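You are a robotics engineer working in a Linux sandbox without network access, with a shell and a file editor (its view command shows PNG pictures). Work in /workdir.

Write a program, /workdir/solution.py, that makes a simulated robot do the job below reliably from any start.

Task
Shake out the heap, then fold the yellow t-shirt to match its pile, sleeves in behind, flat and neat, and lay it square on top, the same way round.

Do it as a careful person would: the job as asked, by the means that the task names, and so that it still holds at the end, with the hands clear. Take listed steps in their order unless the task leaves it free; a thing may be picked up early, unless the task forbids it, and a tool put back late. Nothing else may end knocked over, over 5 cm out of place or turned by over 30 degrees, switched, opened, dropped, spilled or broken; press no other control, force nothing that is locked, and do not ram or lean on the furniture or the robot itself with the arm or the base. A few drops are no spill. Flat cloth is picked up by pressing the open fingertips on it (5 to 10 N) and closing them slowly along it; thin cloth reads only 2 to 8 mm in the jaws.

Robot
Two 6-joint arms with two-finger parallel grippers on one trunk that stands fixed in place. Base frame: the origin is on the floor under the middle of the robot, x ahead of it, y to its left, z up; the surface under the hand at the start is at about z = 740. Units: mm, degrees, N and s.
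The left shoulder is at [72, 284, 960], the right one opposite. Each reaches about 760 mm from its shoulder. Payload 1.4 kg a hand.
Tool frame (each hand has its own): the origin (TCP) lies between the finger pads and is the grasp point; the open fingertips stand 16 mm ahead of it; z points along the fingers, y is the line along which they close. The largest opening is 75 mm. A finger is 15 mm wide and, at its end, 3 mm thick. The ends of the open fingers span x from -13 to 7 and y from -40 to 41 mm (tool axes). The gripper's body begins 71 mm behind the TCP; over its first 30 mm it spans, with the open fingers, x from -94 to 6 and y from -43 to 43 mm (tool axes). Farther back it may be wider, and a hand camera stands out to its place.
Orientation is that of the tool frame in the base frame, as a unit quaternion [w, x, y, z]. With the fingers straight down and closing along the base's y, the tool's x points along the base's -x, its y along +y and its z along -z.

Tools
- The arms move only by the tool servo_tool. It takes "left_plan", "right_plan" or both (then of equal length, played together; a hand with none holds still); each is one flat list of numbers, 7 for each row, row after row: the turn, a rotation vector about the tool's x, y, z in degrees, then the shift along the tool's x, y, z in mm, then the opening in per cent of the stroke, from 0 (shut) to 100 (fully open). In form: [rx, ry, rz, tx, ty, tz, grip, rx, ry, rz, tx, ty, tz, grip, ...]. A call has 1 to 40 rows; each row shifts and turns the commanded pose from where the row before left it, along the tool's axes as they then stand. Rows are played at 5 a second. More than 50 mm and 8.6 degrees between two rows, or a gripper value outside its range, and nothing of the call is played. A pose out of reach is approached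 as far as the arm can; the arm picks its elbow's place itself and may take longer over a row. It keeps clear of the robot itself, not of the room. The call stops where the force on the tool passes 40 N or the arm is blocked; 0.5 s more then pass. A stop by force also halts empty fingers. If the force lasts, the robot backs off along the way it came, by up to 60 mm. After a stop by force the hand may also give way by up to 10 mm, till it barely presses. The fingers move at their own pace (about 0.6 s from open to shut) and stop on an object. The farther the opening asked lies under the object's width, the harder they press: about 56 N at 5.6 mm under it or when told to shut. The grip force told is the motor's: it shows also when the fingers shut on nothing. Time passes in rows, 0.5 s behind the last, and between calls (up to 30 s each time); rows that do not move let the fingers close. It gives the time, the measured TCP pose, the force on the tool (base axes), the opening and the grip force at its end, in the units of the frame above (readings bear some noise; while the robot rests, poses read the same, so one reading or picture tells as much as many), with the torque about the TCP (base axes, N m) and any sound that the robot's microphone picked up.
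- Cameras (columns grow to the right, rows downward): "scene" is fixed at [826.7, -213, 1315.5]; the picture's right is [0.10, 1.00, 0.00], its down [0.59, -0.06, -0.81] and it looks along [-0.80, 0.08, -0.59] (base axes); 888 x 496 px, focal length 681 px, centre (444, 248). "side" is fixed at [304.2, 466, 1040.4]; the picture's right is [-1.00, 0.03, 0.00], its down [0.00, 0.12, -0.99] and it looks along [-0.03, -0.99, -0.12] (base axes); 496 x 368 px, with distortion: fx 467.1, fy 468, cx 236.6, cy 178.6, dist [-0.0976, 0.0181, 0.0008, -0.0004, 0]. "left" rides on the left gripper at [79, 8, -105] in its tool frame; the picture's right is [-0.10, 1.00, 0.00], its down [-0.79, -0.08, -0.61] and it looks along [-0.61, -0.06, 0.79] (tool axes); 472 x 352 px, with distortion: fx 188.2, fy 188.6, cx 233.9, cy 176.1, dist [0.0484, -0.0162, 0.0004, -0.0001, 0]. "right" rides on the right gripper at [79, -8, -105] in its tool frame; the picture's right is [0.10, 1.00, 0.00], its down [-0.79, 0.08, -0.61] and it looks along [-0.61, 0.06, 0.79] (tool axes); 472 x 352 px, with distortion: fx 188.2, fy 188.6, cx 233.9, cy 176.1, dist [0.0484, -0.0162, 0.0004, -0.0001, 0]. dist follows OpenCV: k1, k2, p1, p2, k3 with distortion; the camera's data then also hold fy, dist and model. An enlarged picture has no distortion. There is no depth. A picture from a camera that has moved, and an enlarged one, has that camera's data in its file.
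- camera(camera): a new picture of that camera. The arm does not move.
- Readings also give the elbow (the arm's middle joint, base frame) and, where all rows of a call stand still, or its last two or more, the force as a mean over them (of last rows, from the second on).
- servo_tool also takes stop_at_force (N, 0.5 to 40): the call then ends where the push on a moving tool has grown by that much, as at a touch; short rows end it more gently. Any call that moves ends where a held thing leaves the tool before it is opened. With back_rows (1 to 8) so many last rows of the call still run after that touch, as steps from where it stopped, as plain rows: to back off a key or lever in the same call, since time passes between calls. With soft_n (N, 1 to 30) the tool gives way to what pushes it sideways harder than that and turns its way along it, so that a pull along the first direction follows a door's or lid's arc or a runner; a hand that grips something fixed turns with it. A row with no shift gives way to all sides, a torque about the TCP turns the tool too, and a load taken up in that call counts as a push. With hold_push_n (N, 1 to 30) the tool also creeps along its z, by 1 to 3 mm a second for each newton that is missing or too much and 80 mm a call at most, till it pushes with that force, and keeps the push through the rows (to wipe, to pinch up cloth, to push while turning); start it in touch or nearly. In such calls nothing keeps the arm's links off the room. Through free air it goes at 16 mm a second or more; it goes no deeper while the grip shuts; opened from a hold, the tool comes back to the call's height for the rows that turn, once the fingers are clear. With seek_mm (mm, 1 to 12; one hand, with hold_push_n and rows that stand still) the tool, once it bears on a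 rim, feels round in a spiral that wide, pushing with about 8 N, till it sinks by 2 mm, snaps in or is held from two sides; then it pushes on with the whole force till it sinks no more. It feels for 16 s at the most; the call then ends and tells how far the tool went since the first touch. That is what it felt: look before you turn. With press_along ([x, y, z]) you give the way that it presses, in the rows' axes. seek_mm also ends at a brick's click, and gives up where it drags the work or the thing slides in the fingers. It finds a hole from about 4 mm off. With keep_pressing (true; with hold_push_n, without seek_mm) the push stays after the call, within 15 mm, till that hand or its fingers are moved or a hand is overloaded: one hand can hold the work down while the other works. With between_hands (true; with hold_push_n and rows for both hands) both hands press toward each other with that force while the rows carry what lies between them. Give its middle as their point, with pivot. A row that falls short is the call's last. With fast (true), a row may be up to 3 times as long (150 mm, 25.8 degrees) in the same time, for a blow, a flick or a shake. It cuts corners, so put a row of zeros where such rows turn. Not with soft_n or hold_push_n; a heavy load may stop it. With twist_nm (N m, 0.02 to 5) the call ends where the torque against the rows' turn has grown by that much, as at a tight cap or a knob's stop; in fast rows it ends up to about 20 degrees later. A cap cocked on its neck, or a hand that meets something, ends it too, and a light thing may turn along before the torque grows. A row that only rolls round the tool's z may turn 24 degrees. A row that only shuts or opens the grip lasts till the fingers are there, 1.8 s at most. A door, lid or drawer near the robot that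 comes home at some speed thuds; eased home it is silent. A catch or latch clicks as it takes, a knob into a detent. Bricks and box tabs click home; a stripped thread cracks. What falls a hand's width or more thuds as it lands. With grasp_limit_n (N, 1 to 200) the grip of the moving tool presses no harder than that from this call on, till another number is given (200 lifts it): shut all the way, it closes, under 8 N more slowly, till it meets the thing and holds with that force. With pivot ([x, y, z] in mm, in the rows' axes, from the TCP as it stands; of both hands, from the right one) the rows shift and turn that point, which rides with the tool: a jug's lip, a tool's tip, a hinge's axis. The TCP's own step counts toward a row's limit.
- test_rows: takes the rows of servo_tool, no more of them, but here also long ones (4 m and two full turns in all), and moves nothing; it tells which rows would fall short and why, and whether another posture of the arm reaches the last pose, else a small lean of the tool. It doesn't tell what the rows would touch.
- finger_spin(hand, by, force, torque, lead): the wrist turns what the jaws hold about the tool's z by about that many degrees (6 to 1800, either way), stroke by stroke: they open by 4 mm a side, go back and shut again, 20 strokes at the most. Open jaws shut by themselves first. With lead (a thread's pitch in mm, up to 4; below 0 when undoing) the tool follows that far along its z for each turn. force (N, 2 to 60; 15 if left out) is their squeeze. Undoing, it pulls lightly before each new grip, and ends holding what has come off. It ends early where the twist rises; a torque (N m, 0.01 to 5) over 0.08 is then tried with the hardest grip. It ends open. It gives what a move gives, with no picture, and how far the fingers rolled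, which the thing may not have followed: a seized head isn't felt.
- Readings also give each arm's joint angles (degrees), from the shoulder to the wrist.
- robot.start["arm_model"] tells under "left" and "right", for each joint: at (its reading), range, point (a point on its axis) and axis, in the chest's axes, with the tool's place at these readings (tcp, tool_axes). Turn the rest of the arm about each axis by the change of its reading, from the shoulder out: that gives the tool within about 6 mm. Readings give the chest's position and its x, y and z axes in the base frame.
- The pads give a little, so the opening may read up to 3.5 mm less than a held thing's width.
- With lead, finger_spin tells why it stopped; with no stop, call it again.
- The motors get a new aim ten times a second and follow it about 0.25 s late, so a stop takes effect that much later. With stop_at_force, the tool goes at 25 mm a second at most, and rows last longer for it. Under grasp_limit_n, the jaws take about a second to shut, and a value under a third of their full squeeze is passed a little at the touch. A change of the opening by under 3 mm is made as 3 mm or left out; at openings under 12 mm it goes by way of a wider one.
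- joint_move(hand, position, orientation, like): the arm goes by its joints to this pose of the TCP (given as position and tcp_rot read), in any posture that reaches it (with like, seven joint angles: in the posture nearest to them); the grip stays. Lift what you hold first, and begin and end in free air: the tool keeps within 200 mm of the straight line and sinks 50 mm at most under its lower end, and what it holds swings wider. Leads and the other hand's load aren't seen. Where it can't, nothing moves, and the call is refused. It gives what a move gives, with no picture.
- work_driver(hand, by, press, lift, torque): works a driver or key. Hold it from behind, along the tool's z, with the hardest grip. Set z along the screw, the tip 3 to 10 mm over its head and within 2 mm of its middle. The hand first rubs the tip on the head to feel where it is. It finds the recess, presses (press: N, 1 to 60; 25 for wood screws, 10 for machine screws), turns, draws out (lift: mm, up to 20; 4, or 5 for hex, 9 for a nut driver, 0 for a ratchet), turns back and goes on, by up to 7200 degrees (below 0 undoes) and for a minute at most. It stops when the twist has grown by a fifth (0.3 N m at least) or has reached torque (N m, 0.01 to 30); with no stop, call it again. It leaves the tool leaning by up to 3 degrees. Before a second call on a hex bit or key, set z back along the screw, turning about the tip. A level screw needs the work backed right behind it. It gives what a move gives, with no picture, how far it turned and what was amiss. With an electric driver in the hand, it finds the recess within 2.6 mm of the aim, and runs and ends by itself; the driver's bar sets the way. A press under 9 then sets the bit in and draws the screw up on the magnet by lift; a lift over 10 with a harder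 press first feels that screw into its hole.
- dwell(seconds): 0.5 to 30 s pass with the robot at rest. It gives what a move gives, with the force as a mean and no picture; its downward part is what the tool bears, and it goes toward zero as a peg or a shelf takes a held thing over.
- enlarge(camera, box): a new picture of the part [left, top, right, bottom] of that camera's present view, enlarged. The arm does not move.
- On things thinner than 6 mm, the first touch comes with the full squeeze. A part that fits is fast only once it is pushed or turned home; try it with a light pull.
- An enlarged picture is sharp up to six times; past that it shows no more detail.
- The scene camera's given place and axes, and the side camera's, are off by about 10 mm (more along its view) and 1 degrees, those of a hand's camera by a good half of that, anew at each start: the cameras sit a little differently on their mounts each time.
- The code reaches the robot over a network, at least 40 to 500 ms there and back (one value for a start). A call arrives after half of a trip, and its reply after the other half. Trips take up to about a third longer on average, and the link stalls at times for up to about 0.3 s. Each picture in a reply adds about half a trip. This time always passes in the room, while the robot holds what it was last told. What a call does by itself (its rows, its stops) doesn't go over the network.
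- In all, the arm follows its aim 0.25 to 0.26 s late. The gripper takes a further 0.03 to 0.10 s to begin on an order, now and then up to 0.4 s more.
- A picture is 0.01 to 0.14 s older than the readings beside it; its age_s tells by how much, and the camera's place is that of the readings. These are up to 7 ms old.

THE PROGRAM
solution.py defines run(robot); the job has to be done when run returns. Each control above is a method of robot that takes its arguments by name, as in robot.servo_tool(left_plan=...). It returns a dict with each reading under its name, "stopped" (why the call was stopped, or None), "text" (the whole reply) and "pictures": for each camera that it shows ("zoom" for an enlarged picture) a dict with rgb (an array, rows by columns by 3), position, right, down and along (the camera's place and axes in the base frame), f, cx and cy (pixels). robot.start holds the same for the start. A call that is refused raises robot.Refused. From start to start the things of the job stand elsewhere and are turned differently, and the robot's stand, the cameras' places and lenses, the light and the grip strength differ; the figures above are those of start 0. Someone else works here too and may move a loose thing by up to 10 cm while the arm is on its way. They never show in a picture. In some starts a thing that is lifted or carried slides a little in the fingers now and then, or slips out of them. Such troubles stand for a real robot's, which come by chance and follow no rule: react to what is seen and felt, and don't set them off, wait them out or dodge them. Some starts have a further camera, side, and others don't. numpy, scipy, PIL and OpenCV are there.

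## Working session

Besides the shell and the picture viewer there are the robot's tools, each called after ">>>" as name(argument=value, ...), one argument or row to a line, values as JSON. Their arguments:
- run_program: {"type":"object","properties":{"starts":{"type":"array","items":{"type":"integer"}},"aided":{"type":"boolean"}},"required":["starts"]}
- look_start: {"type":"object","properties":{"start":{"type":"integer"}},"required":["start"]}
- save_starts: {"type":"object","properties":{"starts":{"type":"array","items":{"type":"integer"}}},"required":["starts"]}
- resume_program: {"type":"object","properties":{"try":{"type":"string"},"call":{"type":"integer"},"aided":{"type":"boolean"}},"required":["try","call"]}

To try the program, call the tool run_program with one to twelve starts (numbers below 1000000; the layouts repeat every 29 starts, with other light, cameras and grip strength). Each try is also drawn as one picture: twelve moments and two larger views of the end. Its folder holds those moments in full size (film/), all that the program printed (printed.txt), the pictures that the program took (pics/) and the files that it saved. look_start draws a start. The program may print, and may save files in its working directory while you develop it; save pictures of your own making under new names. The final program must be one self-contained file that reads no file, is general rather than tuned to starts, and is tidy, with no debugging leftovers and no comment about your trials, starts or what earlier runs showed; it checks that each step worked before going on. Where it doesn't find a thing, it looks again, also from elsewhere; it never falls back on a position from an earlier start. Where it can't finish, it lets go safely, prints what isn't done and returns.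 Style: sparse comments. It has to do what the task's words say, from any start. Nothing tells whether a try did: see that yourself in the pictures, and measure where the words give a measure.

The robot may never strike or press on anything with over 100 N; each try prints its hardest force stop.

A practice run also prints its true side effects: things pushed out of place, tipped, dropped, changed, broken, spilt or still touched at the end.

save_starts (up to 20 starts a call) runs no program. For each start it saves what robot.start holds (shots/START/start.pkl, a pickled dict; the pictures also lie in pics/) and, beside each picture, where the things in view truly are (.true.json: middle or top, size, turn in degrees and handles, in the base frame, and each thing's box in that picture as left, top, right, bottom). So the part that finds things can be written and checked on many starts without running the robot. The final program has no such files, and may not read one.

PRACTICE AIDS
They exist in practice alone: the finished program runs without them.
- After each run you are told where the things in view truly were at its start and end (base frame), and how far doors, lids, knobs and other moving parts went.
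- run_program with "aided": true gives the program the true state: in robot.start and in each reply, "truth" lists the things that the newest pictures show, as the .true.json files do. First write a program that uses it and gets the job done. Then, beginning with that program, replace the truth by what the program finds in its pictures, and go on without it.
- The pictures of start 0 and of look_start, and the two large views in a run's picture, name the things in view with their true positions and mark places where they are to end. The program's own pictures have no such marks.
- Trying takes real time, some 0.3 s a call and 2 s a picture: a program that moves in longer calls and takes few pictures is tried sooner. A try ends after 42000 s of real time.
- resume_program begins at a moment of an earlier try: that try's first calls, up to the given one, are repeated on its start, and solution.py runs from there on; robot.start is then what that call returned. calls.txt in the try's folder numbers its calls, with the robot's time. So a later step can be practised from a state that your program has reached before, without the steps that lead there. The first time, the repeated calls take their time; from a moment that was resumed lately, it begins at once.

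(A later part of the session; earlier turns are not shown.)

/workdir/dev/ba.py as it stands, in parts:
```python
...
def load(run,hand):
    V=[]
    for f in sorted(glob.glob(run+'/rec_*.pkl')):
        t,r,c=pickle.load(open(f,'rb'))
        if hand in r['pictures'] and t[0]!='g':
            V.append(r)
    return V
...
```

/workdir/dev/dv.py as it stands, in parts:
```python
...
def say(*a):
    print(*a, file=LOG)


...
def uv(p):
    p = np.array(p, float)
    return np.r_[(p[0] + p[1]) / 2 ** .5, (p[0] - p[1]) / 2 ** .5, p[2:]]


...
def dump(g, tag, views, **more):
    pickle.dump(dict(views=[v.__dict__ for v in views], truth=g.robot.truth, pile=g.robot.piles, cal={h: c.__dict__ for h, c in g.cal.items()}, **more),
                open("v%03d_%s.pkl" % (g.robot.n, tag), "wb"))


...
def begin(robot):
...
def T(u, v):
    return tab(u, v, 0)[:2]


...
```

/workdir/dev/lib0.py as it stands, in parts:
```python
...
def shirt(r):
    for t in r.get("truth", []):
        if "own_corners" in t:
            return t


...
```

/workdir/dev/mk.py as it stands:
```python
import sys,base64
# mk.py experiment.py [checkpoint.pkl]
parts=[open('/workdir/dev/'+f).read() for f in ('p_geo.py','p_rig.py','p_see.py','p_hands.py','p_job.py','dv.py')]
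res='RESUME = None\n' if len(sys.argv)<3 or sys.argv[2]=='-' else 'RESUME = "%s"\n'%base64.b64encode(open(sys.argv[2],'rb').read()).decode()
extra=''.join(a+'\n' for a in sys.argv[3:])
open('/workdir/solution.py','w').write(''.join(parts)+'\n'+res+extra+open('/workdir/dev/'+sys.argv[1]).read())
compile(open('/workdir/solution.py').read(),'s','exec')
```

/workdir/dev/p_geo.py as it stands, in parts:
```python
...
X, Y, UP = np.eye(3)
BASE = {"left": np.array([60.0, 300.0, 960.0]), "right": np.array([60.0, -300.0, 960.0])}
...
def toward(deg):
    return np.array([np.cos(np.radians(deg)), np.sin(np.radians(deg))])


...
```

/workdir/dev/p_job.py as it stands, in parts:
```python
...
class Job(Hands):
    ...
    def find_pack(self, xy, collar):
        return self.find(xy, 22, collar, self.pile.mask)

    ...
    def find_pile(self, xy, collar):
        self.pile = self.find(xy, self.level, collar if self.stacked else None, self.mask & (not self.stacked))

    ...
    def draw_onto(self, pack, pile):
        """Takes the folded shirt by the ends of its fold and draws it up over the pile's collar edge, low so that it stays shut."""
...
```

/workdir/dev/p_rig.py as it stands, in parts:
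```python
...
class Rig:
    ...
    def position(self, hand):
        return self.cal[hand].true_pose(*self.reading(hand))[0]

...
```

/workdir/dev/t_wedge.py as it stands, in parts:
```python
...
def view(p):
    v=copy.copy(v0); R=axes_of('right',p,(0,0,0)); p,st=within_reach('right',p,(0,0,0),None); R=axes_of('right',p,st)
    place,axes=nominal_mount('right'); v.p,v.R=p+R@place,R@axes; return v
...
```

View /workdir/v/a.jpg

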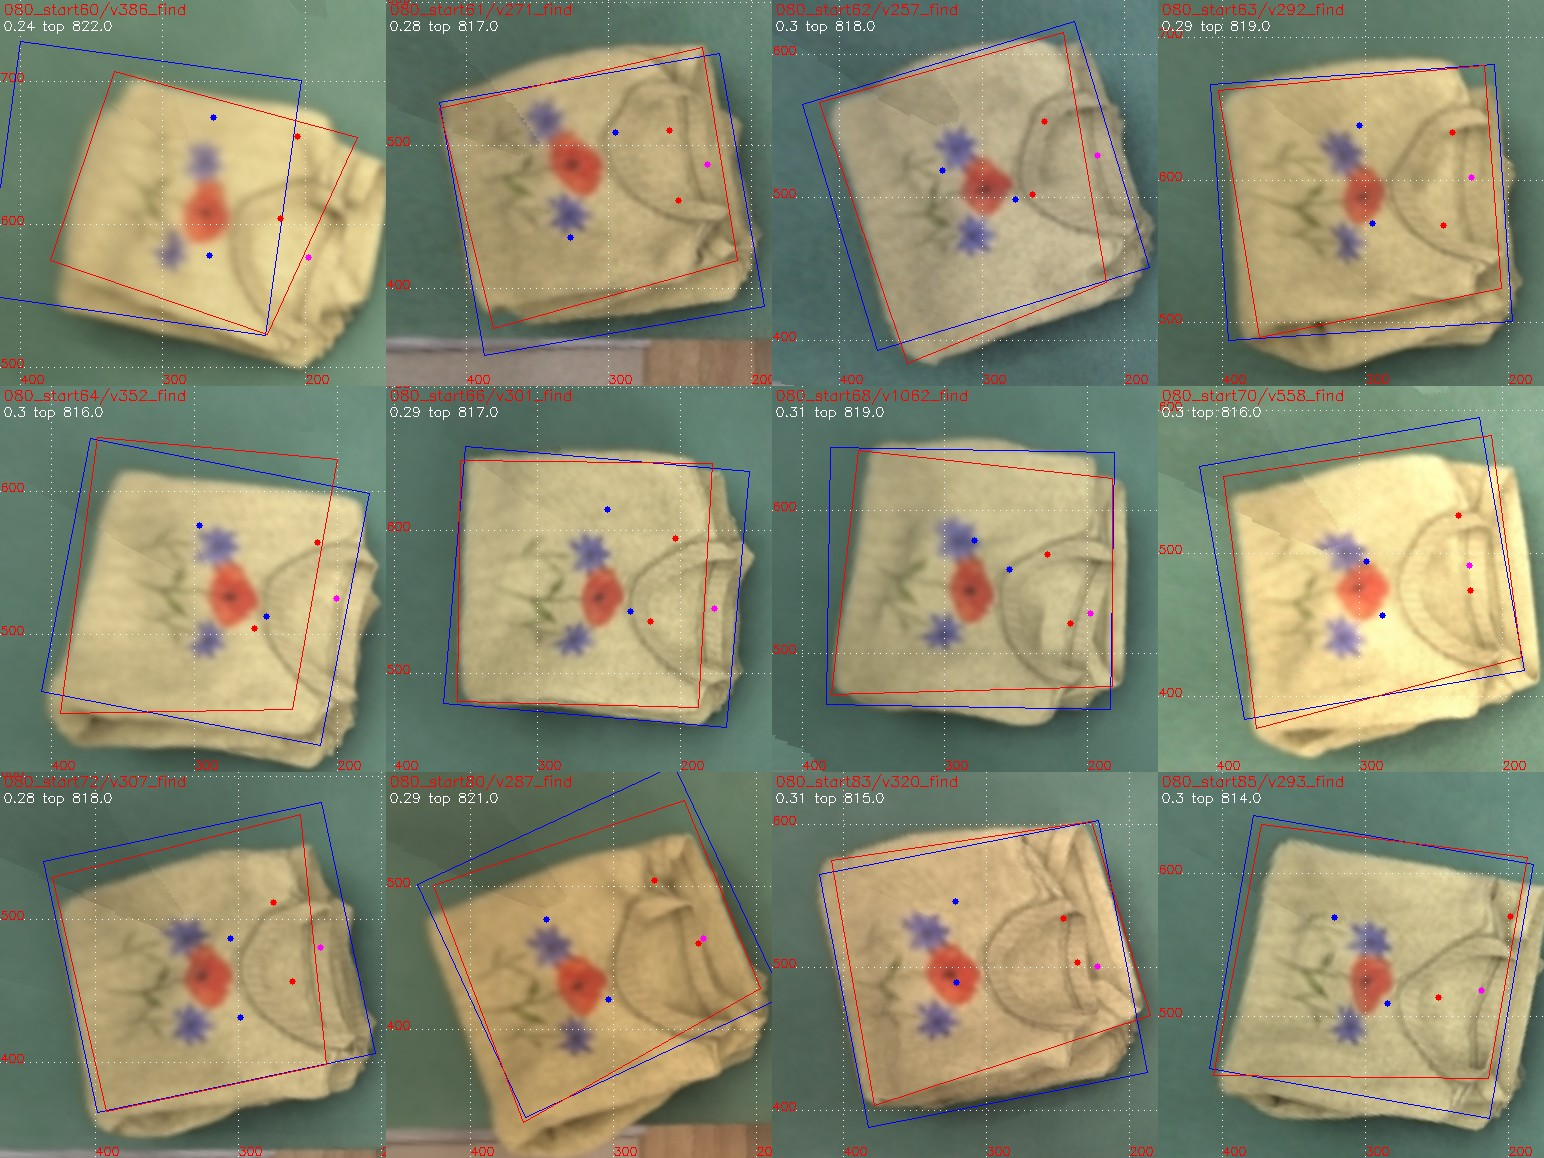

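```bash
cd /workdir/dev; for s in 60 68; do echo; echo == $s; awk '/ pack /{buf=""} {buf=buf"\n"$0} END{print buf}' ../runs/080_start$s/log.txt | cut -c1-200; done
```

```text
== 60

    pack 0.96 [-13.   0.] 174 [ 2. -2.]
== find #314 t=396 real 2797 top 784.0 open 0.24 (448, 634, 96) (453, 627, 99)
    box [443. 620.] theta 96 [165. 195.] fill 0.94
on pile  #316 t=400.3 r uv [415. 598. 777.] err [14.  4. 39.] F [-0. -0.  2.] open 0.0 st [58. -0. 90.]
drawn    #318 t=404.1 r uv [278. 482. 774.] err [18. 17. 37.] F [1. 2. 2.] open 0.0 st [58. -0. 90.]
== find #323 t=409 real 2814 top 784.0 open 0.24 (312, 520, 91) (317, 513, 94)
    box [296. 505.] theta 91 [161. 190.] fill 0.94
    push [  1  54 150] [388. 609.] 169.28
behind   #325 t=413.1 r uv [182. 442. 748.] err [-1.  0.  1.] F [-1. -1.  2.] open 0.0 st [ 32.  11. -90.]
pushed   #326 t=424.7 r uv [437. 504. 752.] err [ 3. -7.  7.] F [-2. -1.  2.] open 0.0 st [ 53.  -5. -90.]
== find #331 t=430 real 2841 top 784.0 open 0.24 (419, 610, 165) (426, 613, 166)
    box [416. 600.] theta 166 [164. 179.] fill 0.97
    push [ 2 54 60] [475. 610.] 197.05
behind   #333 t=434.2 r uv [274. 578. 752.] err [-2. -2.  5.] F [-0. -1.  1.] open 0.0 st [44. 13. 90.]
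pushed   #334 t=440.1 r uv [390. 526. 744.] err [-3. -3.  2.] F [-1. -0.  1.] open 0.0 st [50.  2. 90.]
== find #339 t=445 real 2857 top 784.0 open 0.24 (467, 624, 179) (474, 625, 180)
    box [466. 614.] theta 180 [164. 180.] fill 0.97
    push [ 2 54 30] [495. 622.] 195.66
behind   #341 t=449.3 r uv [336. 560. 754.] err [1. 0. 7.] F [-1. -1.  1.] open 0.0 st [49.  6. 90.]
pushed   #342 t=452.9 r uv [405. 541. 744.] err [-2. -1.  4.] F [-2. -1.  0.] open 0.0 st [52.  2. 90.]
== find #347 t=458 real 2870 top 784.0 open 0.24 (485, 631, 184) (492, 634, 185)
    box [477. 623.] theta 186 [165. 173.] fill 0.97
    push [ 2 54 30] [505. 634.] 201.66
behind   #349 t=462.2 r uv [352. 556. 755.] err [-1.  0.  8.] F [-2. -1.  0.] open 0.0 st [50.  4. 90.]
pushed   #350 t=466.0 r uv [428. 543. 745.] err [-0. -2.  6.] F [-1.  0.  0.] open 0.0 st [54.  0. 90.]
== find #355 t=471 real 2881 top 784.0 open 0.24 (500, 640, 187) (508, 643, 188)
    box [490. 632.] theta 189 [166. 171.] fill 0.97
== find #359 t=475 real 2885 top 784.0 open 0.24 (500, 640, 187) (508, 643, 188)
    box [ 37. 517.] theta 201 [163. 190.] fill 0.96
on pile  #361 t=479.1 r uv [443. 606. 778.] err [12.  7. 37.] F [0. 0. 2.] open 0.0 st [58. -0. 90.]
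drawn    #363 t=483.4 r uv [215. 579. 774.] err [18.  8. 34.] F [ 3. -0.  2.] open 0.0 st [58. -0. 90.]
== find #368 t=488 real 2919 top 784.0 open 0.24 (275, 616, 193) (284, 619, 194)
    box [264. 607.] theta 194 [167. 176.] fill 0.96
== find #372 t=492 real 2922 top 784.0 open 0.24 (275, 616, 193) (284, 619, 194)
    box [ 38. 517.] theta 201 [162. 190.] fill 0.96
    aim left [3. 3.] 0.98 [ 4. -0.  8.]
    aim right [-7.  7.] 0.96 [0. 2. 5.]
pressed  #376 t=497.8 l uv [139. 502. 754.] err [-4. 24. 33.] F [1. 1. 4.] open 37.5 st [44. -8. -3.]
pressed  #376 t=497.8 r uv [ 88. 612. 747.] err [ 5.  2. 18.] F [1. 1. 4.] open 35.4 st [-9. 12. 67.]
closed   #377 t=499.2 l uv [119. 500. 756.] err [-1. 29. 38.] F [-0.  2.  5.] open 6.2 st [44. -8. -3.]
closed   #377 t=499.2 r uv [ 80. 605. 748.] err [10.  3. 23.] F [1. 2. 6.] open 4.3 st [-9. 12. 67.]
pinched  #378 t=500.3 l uv [122. 493. 766.] err [-1.  4.  6.] F [-0.  3. -0.] open 6.2 st [44. -8. -3.]
pinched  #378 t=500.3 r uv [ 73. 598. 755.] err [ 2. -6. -2.] F [ 1. -1.  0.] open 4.3 st [-9. 12. 67.]
    held at [-60. -67.] [ 58. -67.]
laid     #379 t=504.8 l uv [345. 574. 807.] err [-10.   3.   9.] F [ 1.  3. -1.] open 4.6 st [66. -0. 12.]
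laid     #379 t=504.8 r uv [318. 687. 802.] err [ 2. -3.  5.] F [1. 0. 2.] open 4.1 st [34.  7. 74.]
== find #386 t=512 real 3129 top 822.0 open 0.24 (314, 625, 188) (286, 620, 194)
    box [266. 608.] theta 193 [169. 198.] fill 0.94
    push [  2 -54  75] [337. 589.] 153.46
behind   #388 t=516.3 r uv [125. 629. 750.] err [-1. -3.  3.] F [ 0. -1.  1.] open 0.0 st [37. 16. 90.]
pushed   #389 t=523.0 r uv [266. 687. 747.] err [-2.  0.  4.] F [-1.  0.  0.] open 0.0 st [49. 12. 90.]
== find #394 t=528 real 3206 top 821.0 open 0.24 (375, 591, 162) (346, 604, 168)
    box [329. 590.] theta 162 [175. 199.] fill 0.91
    push [  1 -54  75] [381. 641.] 123.34
behind   #396 t=532.4 r uv [251. 493. 752.] err [ 0. -3.  5.] F [-1.  0.  0.] open 0.0 st [ 38. -17. -90.]
pushed   #397 t=539.0 r uv [282. 631. 741.] err [-1. -4.  0.] F [-0. -2. -0.] open 0.0 st [ 47.   2. -90.]
== find #402 t=544 real 3271 top 820.0 open 0.24 (407, 623, 116) (395, 645, 122)
    box [395. 643.] theta 124 [191. 218.] fill 0.88
on pile  #404 t=548.5 r uv [360. 615. 793.] err [ 7.  1. 18.] F [ 0. -0.  1.] open 0.0 st [58. -0. 90.]
drawn    #406 t=550.4 r uv [329. 579. 789.] err [ 4.  7. 14.] F [2. 2. 1.] open 0.0 st [58. -0. 90.]
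== find #411 t=555 real 3315 top 821.0 open 0.25 (378, 597, 116) (367, 619, 122)
    box [370. 617.] theta 124 [192. 226.] fill 0.91
    GAVE UP the pile is not back in its place
END 565.8 home [365. 606.] pile [370. 617.] -28.474202156066895 [159. 194.] [192. 226.]

== 68

    pack 0.91 [13. -2.] 218 [9. 2.]
== find #998 t=1301 real 7186 top 787.0 open 0.27 (430, 594, 90) (435, 588, 92)
    box [431. 591.] theta 90 [163. 194.] fill 0.94
on pile  #1000 t=1305.4 r uv [404. 579. 777.] err [17. 13. 38.] F [-1. -1.  4.] open 0.0 st [58. -0. 90.]
drawn    #1002 t=1308.7 r uv [292. 502. 775.] err [22. 17. 35.] F [2. 1. 4.] open 0.0 st [58. -0. 90.]
== find #1007 t=1314 real 7201 top 787.0 open 0.27 (321, 522, 90) (327, 516, 92)
    box [321. 520.] theta 90 [160. 191.] fill 0.95
    push [  1  54 135] [412. 607.] 160.45
behind   #1009 t=1318.0 r uv [203. 462. 747.] err [-2.  4. -0.] F [-1. -0.  1.] open 0.0 st [ 32.  12. -90.]
pushed   #1010 t=1328.9 r uv [445. 500. 745.] err [ 2.  2. -0.] F [-0. -1.  1.] open 0.0 st [ 54.  -5. -90.]
== find #1015 t=1334 real 7223 top 787.0 open 0.27 (424, 595, 158) (433, 600, 160)
    box [425. 597.] theta 159 [162. 178.] fill 0.96
    push [ 2 54 60] [485. 600.] 190.27
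behind   #1017 t=1338.4 r uv [282. 598. 747.] err [-2.  4.  0.] F [-0. -1.  1.] open 0.0 st [46. 13. 90.]
pushed   #1018 t=1344.3 r uv [391. 529. 744.] err [-2.  5. -2.] F [-1. -1.  1.] open 0.0 st [50.  3. 90.]
== find #1023 t=1350 real 7236 top 787.0 open 0.27 (467, 602, 172) (474, 608, 174)
    box [469. 605.] theta 174 [162. 177.] fill 0.97
    push [ 2 54 30] [499. 610.] 189.31
behind   #1025 t=1353.8 r uv [333. 571. 749.] err [-1.  6.  2.] F [-1.  0.  1.] open 0.0 st [49.  8. 90.]
pushed   #1026 t=1357.6 r uv [404. 539. 743.] err [-1.  5. -1.] F [-2. -2.  0.] open 0.0 st [52.  3. 90.]
== find #1031 t=1363 real 7247 top 787.0 open 0.27 (482, 607, 175) (488, 612, 177)
    box [482. 611.] theta 178 [162. 174.] fill 0.96
== find #1035 t=1367 real 7250 top 787.0 open 0.27 (482, 607, 175) (488, 612, 177)
    box [ 37. 526.] theta 187 [191. 189.] fill 0.91
on pile  #1037 t=1371.4 r uv [446. 601. 779.] err [14. 17. 38.] F [1. 1. 3.] open 0.0 st [58. -0. 90.]
drawn    #1039 t=1375.7 r uv [239. 544. 775.] err [22. 11. 34.] F [2. 0. 3.] open 0.0 st [58. -0. 90.]
== find #1044 t=1381 real 7267 top 787.0 open 0.27 (282, 552, 181) (288, 556, 182)
    box [283. 555.] theta 181 [164. 177.] fill 0.97
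== find #1048 t=1385 real 7270 top 787.0 open 0.27 (282, 552, 181) (288, 556, 182)
    box [ 36. 525.] theta 188 [192. 189.] fill 0.91
    aim left [ 1. -1.] 0.95 [-4.  2.  5.]
    aim right [-3.  6.] 0.97 [ 4. -0.  4.]
pressed  #1052 t=1390.8 l uv [131. 471. 752.] err [-6. 18. 29.] F [-0. -0.  5.] open 41.0 st [ 41.   1. -14.]
pressed  #1052 t=1390.8 r uv [ 97. 617. 746.] err [ 4.  6. 18.] F [1. 2. 8.] open 35.9 st [-7.  2. 54.]
closed   #1053 t=1392.2 l uv [110. 474. 754.] err [-4. 23. 33.] F [0. 1. 5.] open 8.1 st [ 41.   1. -14.]
closed   #1053 t=1392.2 r uv [ 89. 613. 746.] err [12.  6. 21.] F [ 1.  2. 10.] open 3.9 st [-7.  2. 54.]
pinched  #1054 t=1393.2 l uv [114. 465. 762.] err [-3. -2.  3.] F [ 1. -4.  1.] open 8.0 st [ 41.   1. -14.]
pinched  #1054 t=1393.2 r uv [ 81. 605. 751.] err [ 1. -4. -5.] F [ 0. -1.  1.] open 3.7 st [-7.  2. 54.]
    held at [-74. -68.] [ 71. -58.]
laid     #1055 t=1397.5 l uv [357. 484. 808.] err [-5.  3.  8.] F [-1. -2. -0.] open 7.9 st [41. -0.  0.]
laid     #1055 t=1397.5 r uv [342. 636. 803.] err [-3.  3.  3.] F [-2. -3.  1.] open 3.4 st [32.  7. 65.]
== find #1062 t=1405 real 7415 top 819.0 open 0.31 (282, 552, 181) (288, 556, 182)
    box [278. 554.] theta 187 [189. 181.] fill 0.94
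    push [  2 -54  45] [321. 544.] 163.87
behind   #1064 t=1409.7 r uv [139. 594. 745.] err [-2.  3. -2.] F [-1. -1.  1.] open 0.0 st [35. 16. 90.]
pushed   #1065 t=1414.3 r uv [233. 624. 746.] err [-5.  2. -1.] F [-1.  0.  1.] open 0.0 st [42. 19. 90.]
== find #1070 t=1420 real 7459 top 819.0 open 0.3 (315, 554, 161) (324, 559, 162)
    box [311. 561.] theta 165 [182. 185.] fill 0.94
    push [  1 -54 135] [419. 627.] 94.43
behind   #1072 t=1424.2 r uv [239. 461. 746.] err [ 2. -0. -1.] F [ 0. -0.  0.] open 0.0 st [ 34. -19. -90.]
pushed   #1073 t=1434.2 r uv [322. 669. 744.] err [-3.  3. -2.] F [-1.  0.  1.] open 0.0 st [ 52.   5. -90.]
== find #1078 t=1440 real 7625 top 819.0 open 0.3 (415, 606, 92) (419, 598, 94)
    box [425. 606.] theta 98 [188. 195.] fill 0.93
END 1445.4 home [392. 590.] pile [425. 606.] -17.419841766357422 [163. 194.] [188. 195.]
```

```bash
cd /workdir/dev; cat > shove.py <<'E'
import re,glob,sys,numpy as np
rows=[]
for g in sys.argv[1:]:
  for r in sorted(glob.glob('/workdir/runs/'+g)):
    L=open(r+'/log.txt').read().split('\n')
    ks=[i for i,l in enumerate(L) if 'held at [' in l]
    if not ks: continue
    k=ks[-1]
    fb=[i for i in range(k) if L[i].startswith('== find')]
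    fa=[i for i in range(k,len(L)) if L[i].startswith('== find')]
    if not fa: continue
    P=lambda l:np.array([[int(x) for x in m] for m in re.findall(r'\((-?\d+), (-?\d+), (-?\d+)\)',l)])
    a,b=P(L[fb[-1]]),P(L[fa[0]])
    top=re.search(r'top (\S+)',L[fb[-1]]).group(1)
    pk=[l for l in L[:k] if ' pack ' in l][-1].split('pack')[1][:18]
    la=[l for l in L[k:] if l.startswith('laid')]
    st=[re.search(r'st \[(.*)\]',l).group(1) for l in la[:2]]
    op=[re.search(r'open (\S+)',l).group(1) for l in la[:2]]
    if len(a)<2 or len(b)<2: print(r,'?'); continue
    rows.append((np.linalg.norm((b-a)[0,:2]),r[14:],(b-a).ravel(),'top',top,'ovh',(a[0]-a[1]),'th',a[0,2],pk,L[k].strip()[8:],op))
for r in sorted(rows,key=lambda r:-r[0]): print(*r[1:])
E
python3 shove.py '067_*' '076_*' '077_*' '080_*' | cut -c1-200 | head -48; ls ../runs/080_start60/pics | grep scene
```

```text
000_scene.json
000_scene.png
423_scene.json
423_scene.pngTraceback (most recent call last):
  File "/workdir/dev/shove.py", line 15, in <module>
    pk=[l for l in L[:k] if ' pack ' in l][-1].split('pack')[1][:18]
       ~~~~~~~~~~~~~~~~~~~~~~~~~~~~~~~~~~~^^^^
IndexError: list index out of range
```

```bash
cd /workdir/dev; sed -i "s/pk=\[l for l in L\[:k\] if ' pack ' in l\]\[-1\]/pk=(['pack']+[l for l in L[:k] if ' pack ' in l])[-1]/" shove.py; python3 shove.py '067_*' '076_*' '077_*' '080_*' | cut -c1-200 | head -48
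```

```text
080_start60 [39  9 -5  2  1  0] top 784.0 ovh [-9 -3 -1] th 193  0.96 [-13.   0.]  [-60. -67.] [ 58. -67.] ['4.6', '4.1']
077_start74 [22  0 -1  0  0  0] top 783.0 ovh [-6 -5  1] th 173  0.94 [ 7. -0.] 23 [-77. -70.] [ 65. -66.] ['8.1', '3.5']
076_start41 [13  7 -2 12  7 -1] top 782.0 ovh [-8 -7 -1] th 174  [-74. -68.] [ 73. -64.] ['7.3', '4.7']
067_start32 [10  3 -1  9  4  0] top 783.0 ovh [-8 -3  0] th 162  [-78. -70.] [ 57. -60.] ['5.8', '6.4']
067_start38 [ 7  0 -1  6  0 -1] top 793.0 ovh [-10  -2  -1] th 156  [-73. -67.] [ 66. -71.] ['6.6', '3.9']
067_start50 [ 6  1  0  7  0 -1] top 788.0 ovh [-8 -5 -2] th 158  [-57. -70.] [ 41. -54.] ['6.2', '5.3']
067_start29 [ 5  2 -1  5  1 -1] top 781.0 ovh [-11  -4   0] th 168  [-73. -69.] [ 64. -63.] ['6.8', '7.6']
077_start58 [5 2 0 4 1 0] top 781.0 ovh [-9 -6 -2] th 160  0.92 [19. -7.] 23 [-89. -73.] [ 73. -67.] ['8.2', '7.5']
076_start40 [ 4 -1  1  3  0  1] top 804.0 ovh [-9  2 -2] th 147  [-69. -66.] [ 61. -52.] ['6.1', '7.6']
080_start61 [ 2  1  0  2  1 -1] top 784.0 ovh [-5 -4  0] th 170  0.93 [ 4. -4.] 24 [-66. -67.] [ 63. -69.] ['5.4', '4.3']
080_start62 [2 1 0 3 0 0] top 779.0 ovh [-4 -1  0] th 163  0.94 [17. -6.] 23 [-86. -72.] [ 69. -67.] ['4.7', '4.7']
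080_start70 [2 0 0 2 1 0] top 783.0 ovh [-8 -6 -1] th 170  0.94 [16.  7.] 17 [-79. -70.] [ 72. -66.] ['7.3', '4.7']
067_start35 [ 1 -1  0  0  0  0] top 780.0 ovh [-7 -6 -2] th 168  [-77. -72.] [ 70. -66.] ['4.9', '5.2']
067_start44 [ 1 -1  0  0  0  0] top 785.0 ovh [-9  8 -2] th 143  [-72. -66.] [ 64. -70.] ['4.2', '3.2']
067_start42 [ 0 -1  0  0  0  0] top 782.0 ovh [-7 -5 -1] th 169  [-71. -74.] [ 62. -64.] ['7.0', '4.2']
076_start33 [1 0 0 0 0 0] top 780.0 ovh [-7 -3 -2] th 158  [-68. -69.] [ 59. -74.] ['8.0', '3.5']
067_start31 [0 0 0 0 0 0] top 797.0 ovh [-6 -2 -1] th 180  [-66. -70.] [ 59. -72.] ['8.8', '7.3']
067_start37 [0 0 0 0 0 0] top 783.0 ovh [-36 -16  -1] th 156  [-69. -72.] [ 55. -59.] ['7.9', '6.5']
067_start39 [0 0 0 0 0 0] top 783.0 ovh [-8 -4 -1] th 163  [-68. -62.] [ 70. -70.] ['5.9', '6.2']
067_start45 [0 0 0 0 0 0] top 787.0 ovh [-7 -6 -2] th 166  [-69. -71.] [ 62. -64.] ['7.9', '6.8']
067_start48 [0 0 0 0 0 0] top 783.0 ovh [-6 -1  0] th 158  [-67. -70.] [ 43. -65.] ['5.1', '4.2']
076_start30 [0 0 0 0 0 0] top 796.0 ovh [-8 -4 -1] th 188  [-77. -67.] [ 60. -54.] ['3.2', '4.2']
076_start34 [0 0 0 0 0 0] top 784.0 ovh [-8 -5 -1] th 170  [-68. -66.] [ 70. -79.] ['4.4', '1.8']
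076_start36 [0 0 0 0 0 0] top 783.0 ovh [-8 -8 -2] th 168  [-68. -70.] [ 50. -59.] ['7.3', '5.0']
076_start43 [0 0 0 0 0 0] top 782.0 ovh [-9 -4 -1] th 158  [-76. -76.] [ 60. -63.] ['2.9', '5.1']
076_start46 [0 0 0 0 0 0] top 777.0 ovh [-8 -8 -2] th 167  [-78. -65.] [ 63. -45.] ['6.2', '2.0']
076_start47 [0 0 0 0 0 0] top 785.0 ovh [-7 -6 -2] th 166  [-69. -70.] [ 62. -66.] ['5.3', '5.1']
076_start55 [0 0 0 0 0 0] top 796.0 ovh [-9 -1 -1] th 153  [-78. -61.] [ 75. -72.] ['4.8', '3.4']
076_start57 [0 0 0 0 0 0] top 786.0 ovh [-8 -7 -2] th 171  [-69. -72.] [ 67. -67.] ['5.6', '7.2']
077_start51 [0 0 0 0 0 0] top 782.0 ovh [-8  5 -1] th 149  0.95 [-2. -9.] 23 [-74. -72.] [ 61. -63.] ['2.4', '3.2']
077_start52 [0 0 0 0 0 0] top 782.0 ovh [-6 -5 -1] th 163  0.94 [13.  1.] 19 [-80. -71.] [ 69. -66.] ['6.2', '6.5']
077_start53 [0 0 0 0 0 0] top 782.0 ovh [-7 -6 -1] th 176  0.93 [11. -0.] 20 [-75. -66.] [ 70. -72.] ['7.3', '4.6']
077_start56 [0 0 0 0 0 0] top 781.0 ovh [-7 -1  0] th 181  0.94 [ 8. -6.] 16 [-76. -70.] [ 73. -67.] ['8.6', '3.5']
077_start59 [0 0 0 0 0 0] top 800.0 ovh [-8 -3  0] th 202  0.97 [ 5. -9.] 19 [-75. -72.] [ 68. -67.] ['7.7', '5.0']
077_start75 [0 0 0 0 0 0] top 778.0 ovh [-7 -6 -3] th 176  0.95 [17.  1.] 23 [-82. -68.] [ 70. -70.] ['3.7', '7.0']
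077_start77 [0 0 0 0 0 0] top 783.0 ovh [-8 -7 -3] th 165  0.93 [13.  6.] 13 [-72. -69.] [ 74. -68.] ['4.0', '4.0']
077_start78 [0 0 0 0 0 0] top 786.0 ovh [-9 -6 -2] th 158  0.95 [12. -3.] 18 [-72. -68.] [ 66. -65.] ['8.0', '4.9']
077_start79 [0 0 0 0 0 0] top 783.0 ovh [-7 -4 -2] th 183  0.97 [-5. -1.] 24 [-69. -68.] [ 55. -65.] ['7.1', '4.4']
080_start63 [0 0 0 0 0 0] top 787.0 ovh [-6 -5 -1] th 176  0.95 [12. -2.] 12 [-76. -58.] [ 81. -73.] ['2.0', '2.6']
080_start64 [0 0 0 0 0 0] top 781.0 ovh [-8 -5 -2] th 191  0.92 [7. 7.] 193  [-78. -74.] [ 69. -65.] ['7.0', '7.0']
080_start66 [0 0 0 0 0 0] top 783.0 ovh [-8 -1  0] th 185  0.96 [ 4. -3.] 19 [-71. -69.] [ 63. -71.] ['6.9', '5.1']
080_start68 [0 0 0 0 0 0] top 787.0 ovh [-6 -4 -1] th 181  0.91 [13. -2.] 21 [-74. -68.] [ 71. -58.] ['7.9', '3.4']
080_start72 [0 0 0 0 0 0] top 783.0 ovh [-8 -5 -1] th 168  0.95 [ 7. -7.] 18 [-76. -69.] [ 65. -68.] ['2.8', '2.4']
080_start80 [0 0 0 0 0 0] top 778.0 ovh [-7  0 -1] th 155  0.92 [ 5. -6.] 19 [-75. -70.] [ 69. -69.] ['4.8', '6.7']
080_start83 [0 0 0 0 0 0] top 782.0 ovh [-3 -5  3] th 169  0.93 [ 1. -1.] 21 [-69. -74.] [ 69. -66.] ['5.2', '2.9']
080_start85 [0 0 0 0 0 0] top 795.0 ovh [-9 -2  1] th 190  0.92 [13. -2.] 17 [-79. -70.] [ 71. -64.] ['8.0', '4.5']
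```

View /workdir/runs/080_start60/pics/423_scene.png

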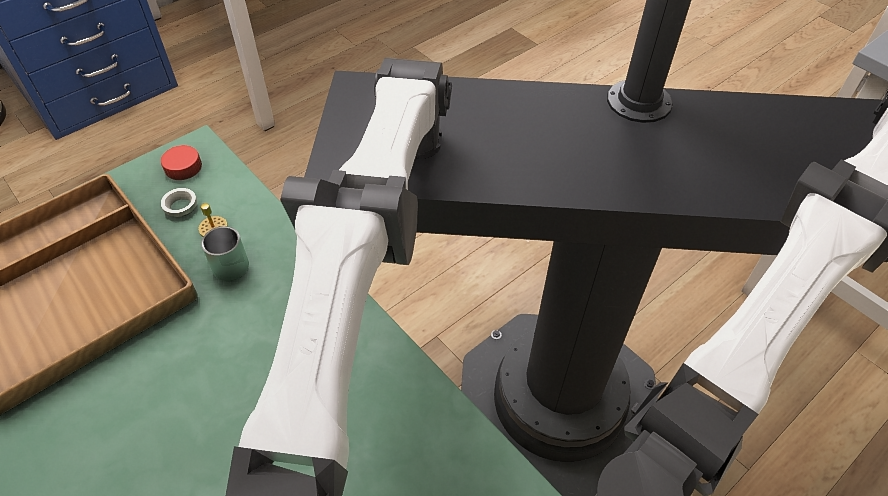

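```bash
cd /workdir/dev; ls ../runs/080_start60/c*.pkl | tail -5; cat > e73.py <<'E'


def report(g, tag):
    say("REPORT", tag, g.robot.n, [(*uv(t["centre"]).round().astype(int).tolist(), round((-45 - t["yaw"]) % 360)) for t in g.robot.both], g.robot.shirt.get("top_z"), uv(g.robot.shirt["centre"]))


def run(robot):
    g, _ = begin(robot)
    pack = g.find_pack(T(38, 517), toward(45 - 201))
    report(g, "before")
    go = g.go
    def staged(speed=60.0, **kw):
        if speed != 24:
            return go(speed=speed, **kw)
        for a, b in STAGES:
            go(speed=speed, **{h: kw[h][a:b] for h in BASE})
            views = [g.view("right"), g.view("left")]
            dump(g, "stage%d" % b, views, hands=[g.position(h) for h in BASE], box=g.pile.__dict__, shift=g.shift, level=g.level)
            report(g, "stage %d" % b)
    g.go = staged
    g.draw_onto(pack, g.pile)
    g.find_pile(g.pile.middle, g.pile.collar)
    report(g, "after")
E
python3 mk.py e73.py ../runs/080_start60/c368.pkl 'STAGES=[(0,3),(3,4),(4,5),(5,6),(6,7),(7,8)]'; grep -n "^36[6-9]\|^ *36[6-9]" ../runs/080_start60/calls.txt | cut -c1-120
```

```text
../runs/080_start60/c290.pkl
../runs/080_start60/c306.pkl
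../runs/080_start60/c368.pkl
../runs/080_start60/c386.pkl
../runs/080_start60/c402.pkl
366:366 487.2 s camera
367:367 488.4 s servo_tool
368:368 488.5 s camera
369:369 490.3 s servo_tool
```

>>> resume_program(
  try="080_start60",
  call=368,
  aided=true,
)

```text
start 60: the program ran to its end; ended at 517 s after 35 calls; force stops 0; side effects: tee pile was pushed out of place; picture: runs/081_start60/film.png
truly, at the start (base frame, mm): yellow t-shirt middle [398.0, -315.0, 773.0], its own corners (two of the hem, then the upper outer ends) [[473.0, -370.0, 750.0], [434.0, -296.0, 741.0], [389.0, -213.0, 745.0], [367.0, -406.0, 741.0]], the middle of its top edge [311.0, -285.0, 745.0], 21% lying open; steel pot middle [198.0, -537.0, 768.0], turned 135.0 degrees; brass sieve middle [136.0, -578.0, 764.0], turned 135.0 degrees; splash ring middle [98.0, -638.0, 747.0], turned 135.0 degrees
truly, at the end (base frame, mm): yellow t-shirt middle [638.0, -236.0, 795.0], its own corners (two of the hem, then the upper outer ends) [[606.0, -314.0, 788.0], [578.0, -263.0, 786.0], [663.0, -285.0, 797.0], [599.0, -211.0, 790.0]], the middle of its top edge [549.0, -255.0, 799.0], 25% lying open; door middle [475.0, 475.0, 999.0], turned to 0.0 degrees (shut 0.0, open 100.0); folded yellow t-shirt middle [630.0, -241.0, 770.0], turned 122.0 degrees; folded yellow t-shirt middle [639.0, -237.0, 750.0], turned 121.0 degrees; door lever middle [679.0, 271.0, 1021.0], turned to -0.0 degrees (shut 0.0, open 40.0)
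truly, parts that move: door turns from 0 (shut) to 100 (open) degrees: 0 at the start, 0 to 0 on the way, 0 at the end; door lever turns from 0 (shut) to 40 (open) degrees: -0 at the start, -0 to -0 on the way, -0 at the end
```

```bash
cd /workdir/dev; cat ../runs/081_start60/log.txt | cut -c1-200; cat > t_mid.py <<'E'
import pickle,glob,sys,numpy as np,cv2
rows=[]
for f in sorted(glob.glob('/workdir/runs/%s/v*stage*.pkl'%sys.argv[1])):
    d=pickle.load(open(f,'rb'))
    ims=[v['rgb'][...,::-1].copy() for v in d['views']]
    cv2.putText(ims[0],f[-10:-4],(5,20),0,.6,(0,0,255),1)
    rows.append(np.hstack(ims))
im=np.vstack([np.hstack(rows[i:i+2]) for i in range(0,len(rows),2)])
cv2.imwrite('/workdir/v/a.jpg',im)
E
python3 t_mid.py 081_start60
```

```text
== find #372 t=491 real 1674 top 784.0 open 0.24 (275, 616, 193) (284, 619, 194)
    box [ 38. 517.] theta 201 [162. 190.] fill 0.96
REPORT before 372 [(275, 616, 770, 193), (284, 619, 750, 194)] 784.0 [ 59. 534. 757.]
    aim left [3. 3.] 0.98 [ 3. -0.  7.]
    aim right [-7.  7.] 0.96 [0. 3. 6.]
pressed  #376 t=497.7 l uv [138. 503. 754.] err [-4. 25. 33.] F [-1.  1.  5.] open 37.5 st [44. -8. -4.]
pressed  #376 t=497.7 r uv [ 87. 611. 747.] err [ 5.  2. 18.] F [1. 1. 5.] open 35.4 st [-9. 12. 67.]
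closed   #377 t=499.2 l uv [120. 501. 757.] err [-1. 30. 38.] F [1. 1. 4.] open 6.5 st [44. -8. -4.]
closed   #377 t=499.2 r uv [ 80. 605. 748.] err [11.  3. 23.] F [-0.  2.  7.] open 4.6 st [-9. 12. 67.]
pinched  #378 t=500.0 l uv [125. 493. 762.] err [1. 3. 2.] F [ 0. -3.  1.] open 6.5 st [44. -8. -4.]
pinched  #378 t=500.0 r uv [ 75. 599. 756.] err [ 4. -6. -2.] F [ 0. -0.  0.] open 4.6 st [-9. 12. 67.]
    held at [-61. -69.] [ 59. -68.]
REPORT stage 3 381 [(275, 616, 770, 193), (284, 619, 750, 194)] 864.0 [150. 570. 792.]
REPORT stage 4 384 [(275, 616, 770, 193), (284, 619, 750, 194)] 877.0 [185. 585. 805.]
REPORT stage 5 387 [(275, 616, 770, 193), (284, 619, 750, 194)] 888.0 [226. 600. 823.]
REPORT stage 6 390 [(275, 616, 770, 193), (284, 619, 750, 194)] 864.0 [260. 607. 810.]
REPORT stage 7 393 [(275, 616, 770, 193), (284, 619, 750, 194)] 831.0 [273. 612. 798.]
REPORT stage 8 396 [(275, 616, 770, 193), (284, 619, 750, 194)] 822.0 [279. 616. 796.]
laid     #396 t=508.8 l uv [350. 574. 808.] err [-7.  4. 11.] F [0. 0. 0.] open 6.2 st [65. -0. 12.]
laid     #396 t=508.8 r uv [318. 686. 805.] err [ 1. -4.  7.] F [2. 1. 2.] open 4.3 st [34.  7. 74.]
== find #403 t=516 real 1868 top 823.0 open 0.25 (275, 616, 193) (284, 619, 194)
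    box [264. 605.] theta 198 [165. 184.] fill 0.95
REPORT after 403 [(275, 616, 770, 193), (284, 619, 750, 194)] 823.0 [284. 618. 795.]
```

View /workdir/v/a.jpg

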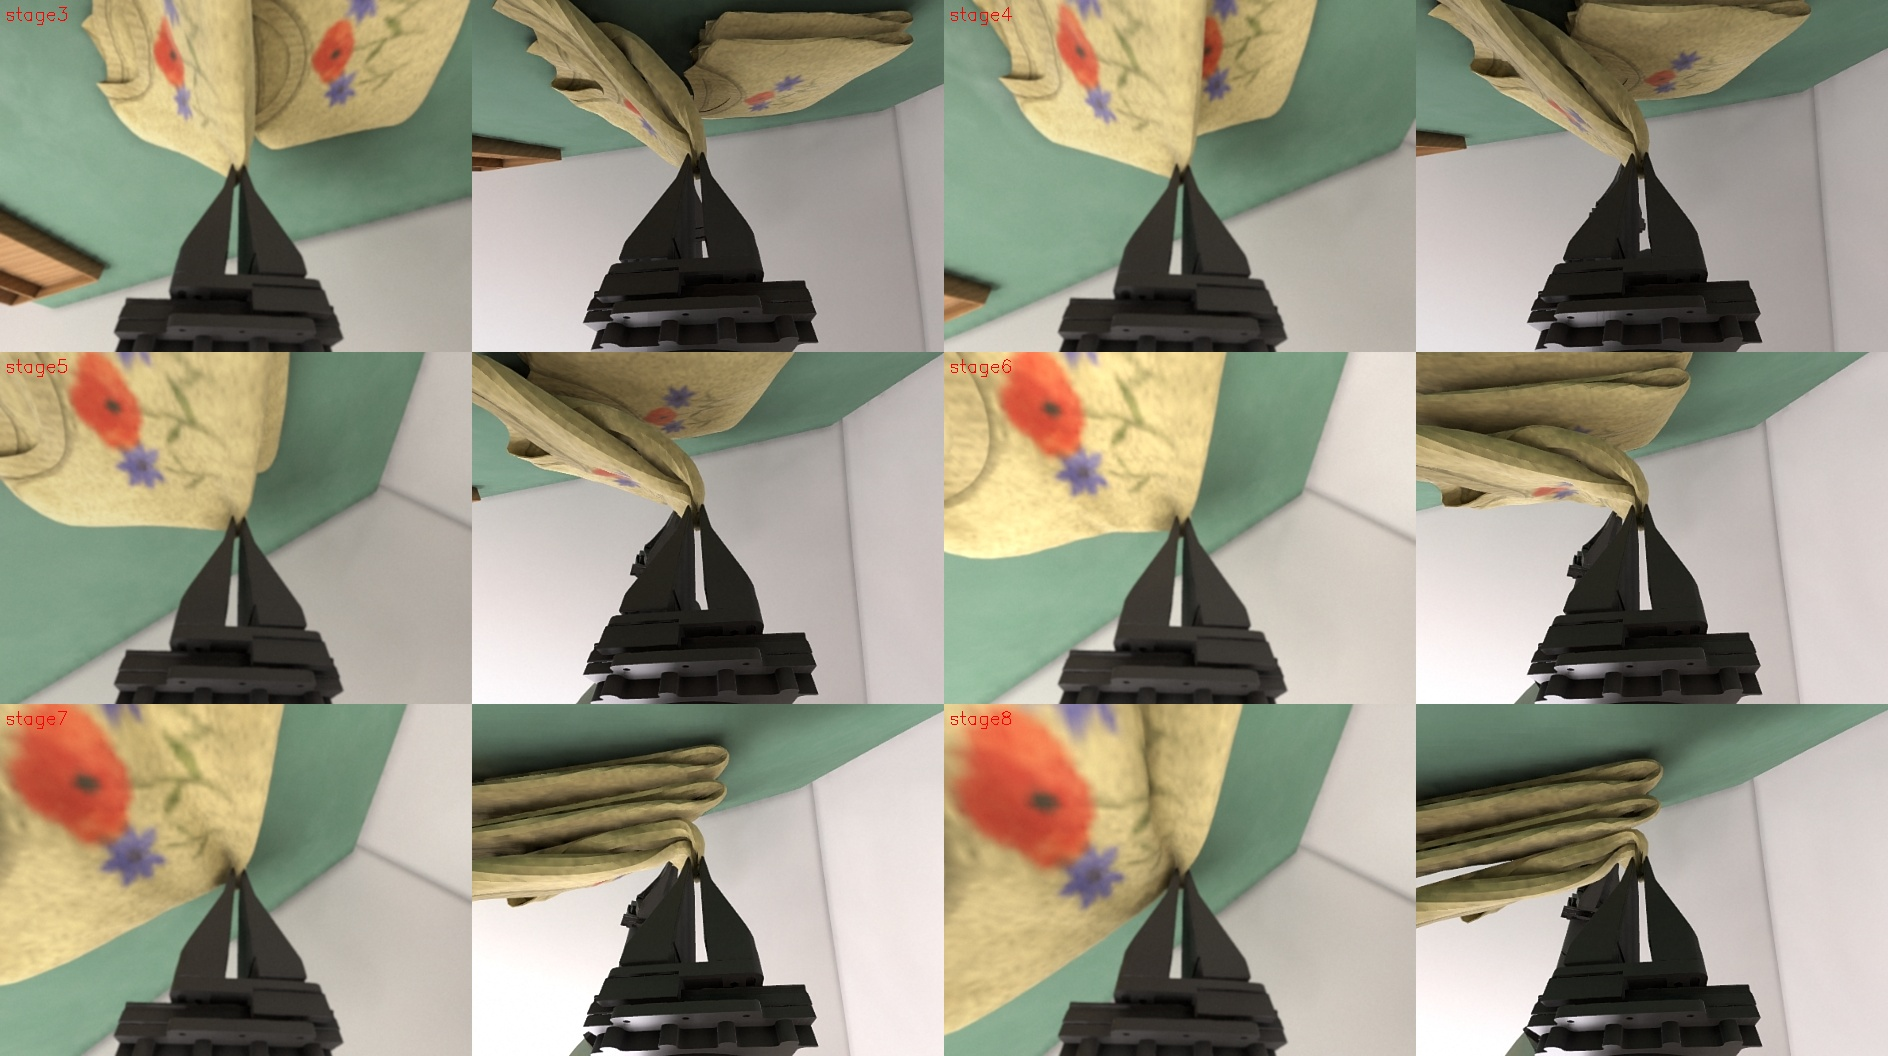

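```bash
cd /workdir/dev; sed -i 's/go(speed=speed, \*\*{h: kw\[h\]\[a:b\]/go(speed=SPEED, **{h: kw[h][a:b]/' e73.py; python3 mk.py e73.py ../runs/080_start60/c368.pkl 'STAGES=[(0,6),(6,8)]' SPEED=24
```

```text
(no output)
```

>>> resume_program(
  try="080_start60",
  call=368,
  aided=true,
)

```text
start 60: the program ran to its end; ended at 513 s after 23 calls; force stops 0; side effects: tee pile was pushed out of place; picture: runs/082_start60/film.png
truly, at the start (base frame, mm): yellow t-shirt middle [398.0, -315.0, 773.0], its own corners (two of the hem, then the upper outer ends) [[473.0, -370.0, 750.0], [434.0, -296.0, 741.0], [389.0, -213.0, 745.0], [367.0, -406.0, 741.0]], the middle of its top edge [311.0, -285.0, 745.0], 21% lying open; steel pot middle [198.0, -537.0, 768.0], turned 135.0 degrees; brass sieve middle [136.0, -578.0, 764.0], turned 135.0 degrees; splash ring middle [98.0, -638.0, 747.0], turned 135.0 degrees
truly, at the end (base frame, mm): yellow t-shirt middle [636.0, -237.0, 794.0], its own corners (two of the hem, then the upper outer ends) [[604.0, -315.0, 786.0], [578.0, -263.0, 786.0], [657.0, -287.0, 798.0], [601.0, -212.0, 791.0]], the middle of its top edge [545.0, -252.0, 792.0], 25% lying open; door middle [475.0, 475.0, 999.0], turned to 0.0 degrees (shut 0.0, open 100.0); folded yellow t-shirt middle [665.0, -223.0, 770.0], turned 124.0 degrees; folded yellow t-shirt middle [640.0, -237.0, 750.0], turned 121.0 degrees; door lever middle [679.0, 271.0, 1021.0], turned to -0.0 degrees (shut 0.0, open 40.0)
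truly, parts that move: door turns from 0 (shut) to 100 (open) degrees: 0 at the start, 0 to 0 on the way, 0 at the end; door lever turns from 0 (shut) to 40 (open) degrees: -0 at the start, -0 to -0 on the way, -0 at the end
```

```bash
cd /workdir/dev; grep "REPORT" ../runs/082_start60/log.txt | cut -c1-200
```

```text
REPORT before 372 [(275, 616, 770, 193), (284, 619, 750, 194)] 784.0 [ 59. 534. 757.]
REPORT stage 6 381 [(312, 627, 770, 191), (284, 619, 750, 194)] 865.0 [255. 607. 808.]
REPORT stage 8 384 [(313, 628, 770, 191), (285, 620, 750, 194)] 823.0 [279. 617. 795.]
REPORT after 391 [(313, 628, 770, 191), (285, 620, 750, 194)] 823.0 [282. 617. 794.]
```

```bash
cd /workdir/dev; python3 mk.py e73.py ../runs/080_start60/c368.pkl 'STAGES=[(0,6),(6,8)]' SPEED=12
```

```text
(no output)
```

>>> resume_program(
  try="080_start60",
  call=368,
  aided=true,
)

```text
start 60: the program ran to its end; ended at 517 s after 23 calls; force stops 0; side effects: tee pile was pushed out of place; picture: runs/083_start60/film.png
truly, at the start (base frame, mm): yellow t-shirt middle [398.0, -315.0, 773.0], its own corners (two of the hem, then the upper outer ends) [[473.0, -370.0, 750.0], [434.0, -296.0, 741.0], [389.0, -213.0, 745.0], [367.0, -406.0, 741.0]], the middle of its top edge [311.0, -285.0, 745.0], 21% lying open; steel pot middle [198.0, -537.0, 768.0], turned 135.0 degrees; brass sieve middle [136.0, -578.0, 764.0], turned 135.0 degrees; splash ring middle [98.0, -638.0, 747.0], turned 135.0 degrees
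truly, at the end (base frame, mm): yellow t-shirt middle [641.0, -236.0, 795.0], its own corners (two of the hem, then the upper outer ends) [[612.0, -315.0, 788.0], [584.0, -265.0, 786.0], [669.0, -284.0, 797.0], [603.0, -213.0, 790.0]], the middle of its top edge [551.0, -258.0, 797.0], 25% lying open; door middle [475.0, 475.0, 999.0], turned to 0.0 degrees (shut 0.0, open 100.0); folded yellow t-shirt middle [630.0, -241.0, 770.0], turned 122.0 degrees; folded yellow t-shirt middle [639.0, -237.0, 750.0], turned 121.0 degrees; door lever middle [679.0, 271.0, 1021.0], turned to -0.0 degrees (shut 0.0, open 40.0)
truly, parts that move: door turns from 0 (shut) to 100 (open) degrees: 0 at the start, 0 to 0 on the way, 0 at the end; door lever turns from 0 (shut) to 40 (open) degrees: -0 at the start, -0 to -0 on the way, -0 at the end
```

```bash
cd /workdir/dev; grep "REPORT" ../runs/083_start60/log.txt | cut -c1-200
```

```text
REPORT before 372 [(275, 616, 770, 193), (284, 619, 750, 194)] 784.0 [ 59. 534. 757.]
REPORT stage 6 381 [(275, 616, 770, 193), (284, 619, 750, 194)] 867.0 [262. 611. 811.]
REPORT stage 8 384 [(275, 616, 770, 193), (284, 619, 750, 194)] 823.0 [282. 619. 796.]
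REPORT after 391 [(275, 616, 770, 193), (284, 619, 750, 194)] 822.0 [286. 620. 795.]
```

```bash
cd /workdir/dev; python3 - <<'E'
s=open('e73.py').read()
s=s.replace("        for a, b in STAGES:","        kw = {h: [(p + dz * UP, st, gr) for (p, st, gr), dz in zip(kw[h], DZ)] for h in BASE}\n        for a, b in STAGES:")
open('e73.py','w').write(s)
E
python3 mk.py e73.py ../runs/080_start60/c368.pkl 'STAGES=[(0,6),(6,8)]' SPEED=24 'DZ=[0,10,22,22,12,0,0,0]'
```

```text
(no output)
```

>>> resume_program(
  try="080_start60",
  call=368,
  aided=true,
)

```text
start 60: the program ran to its end; ended at 513 s after 23 calls; force stops 0; side effects: tee pile was pushed out of place; picture: runs/084_start60/film.png
truly, at the start (base frame, mm): yellow t-shirt middle [398.0, -315.0, 773.0], its own corners (two of the hem, then the upper outer ends) [[473.0, -370.0, 750.0], [434.0, -296.0, 741.0], [389.0, -213.0, 745.0], [367.0, -406.0, 741.0]], the middle of its top edge [311.0, -285.0, 745.0], 21% lying open; steel pot middle [198.0, -537.0, 768.0], turned 135.0 degrees; brass sieve middle [136.0, -578.0, 764.0], turned 135.0 degrees; splash ring middle [98.0, -638.0, 747.0], turned 135.0 degrees
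truly, at the end (base frame, mm): yellow t-shirt middle [636.0, -236.0, 795.0], its own corners (two of the hem, then the upper outer ends) [[607.0, -314.0, 788.0], [579.0, -263.0, 786.0], [660.0, -286.0, 798.0], [600.0, -212.0, 791.0]], the middle of its top edge [544.0, -253.0, 797.0], 25% lying open; door middle [475.0, 475.0, 999.0], turned to 0.0 degrees (shut 0.0, open 100.0); folded yellow t-shirt middle [632.0, -241.0, 770.0], turned 122.0 degrees; folded yellow t-shirt middle [640.0, -237.0, 750.0], turned 121.0 degrees; door lever middle [679.0, 271.0, 1021.0], turned to -0.0 degrees (shut 0.0, open 40.0)
truly, parts that move: door turns from 0 (shut) to 100 (open) degrees: 0 at the start, 0 to 0 on the way, 0 at the end; door lever turns from 0 (shut) to 40 (open) degrees: -0 at the start, -0 to -0 on the way, -0 at the end
```

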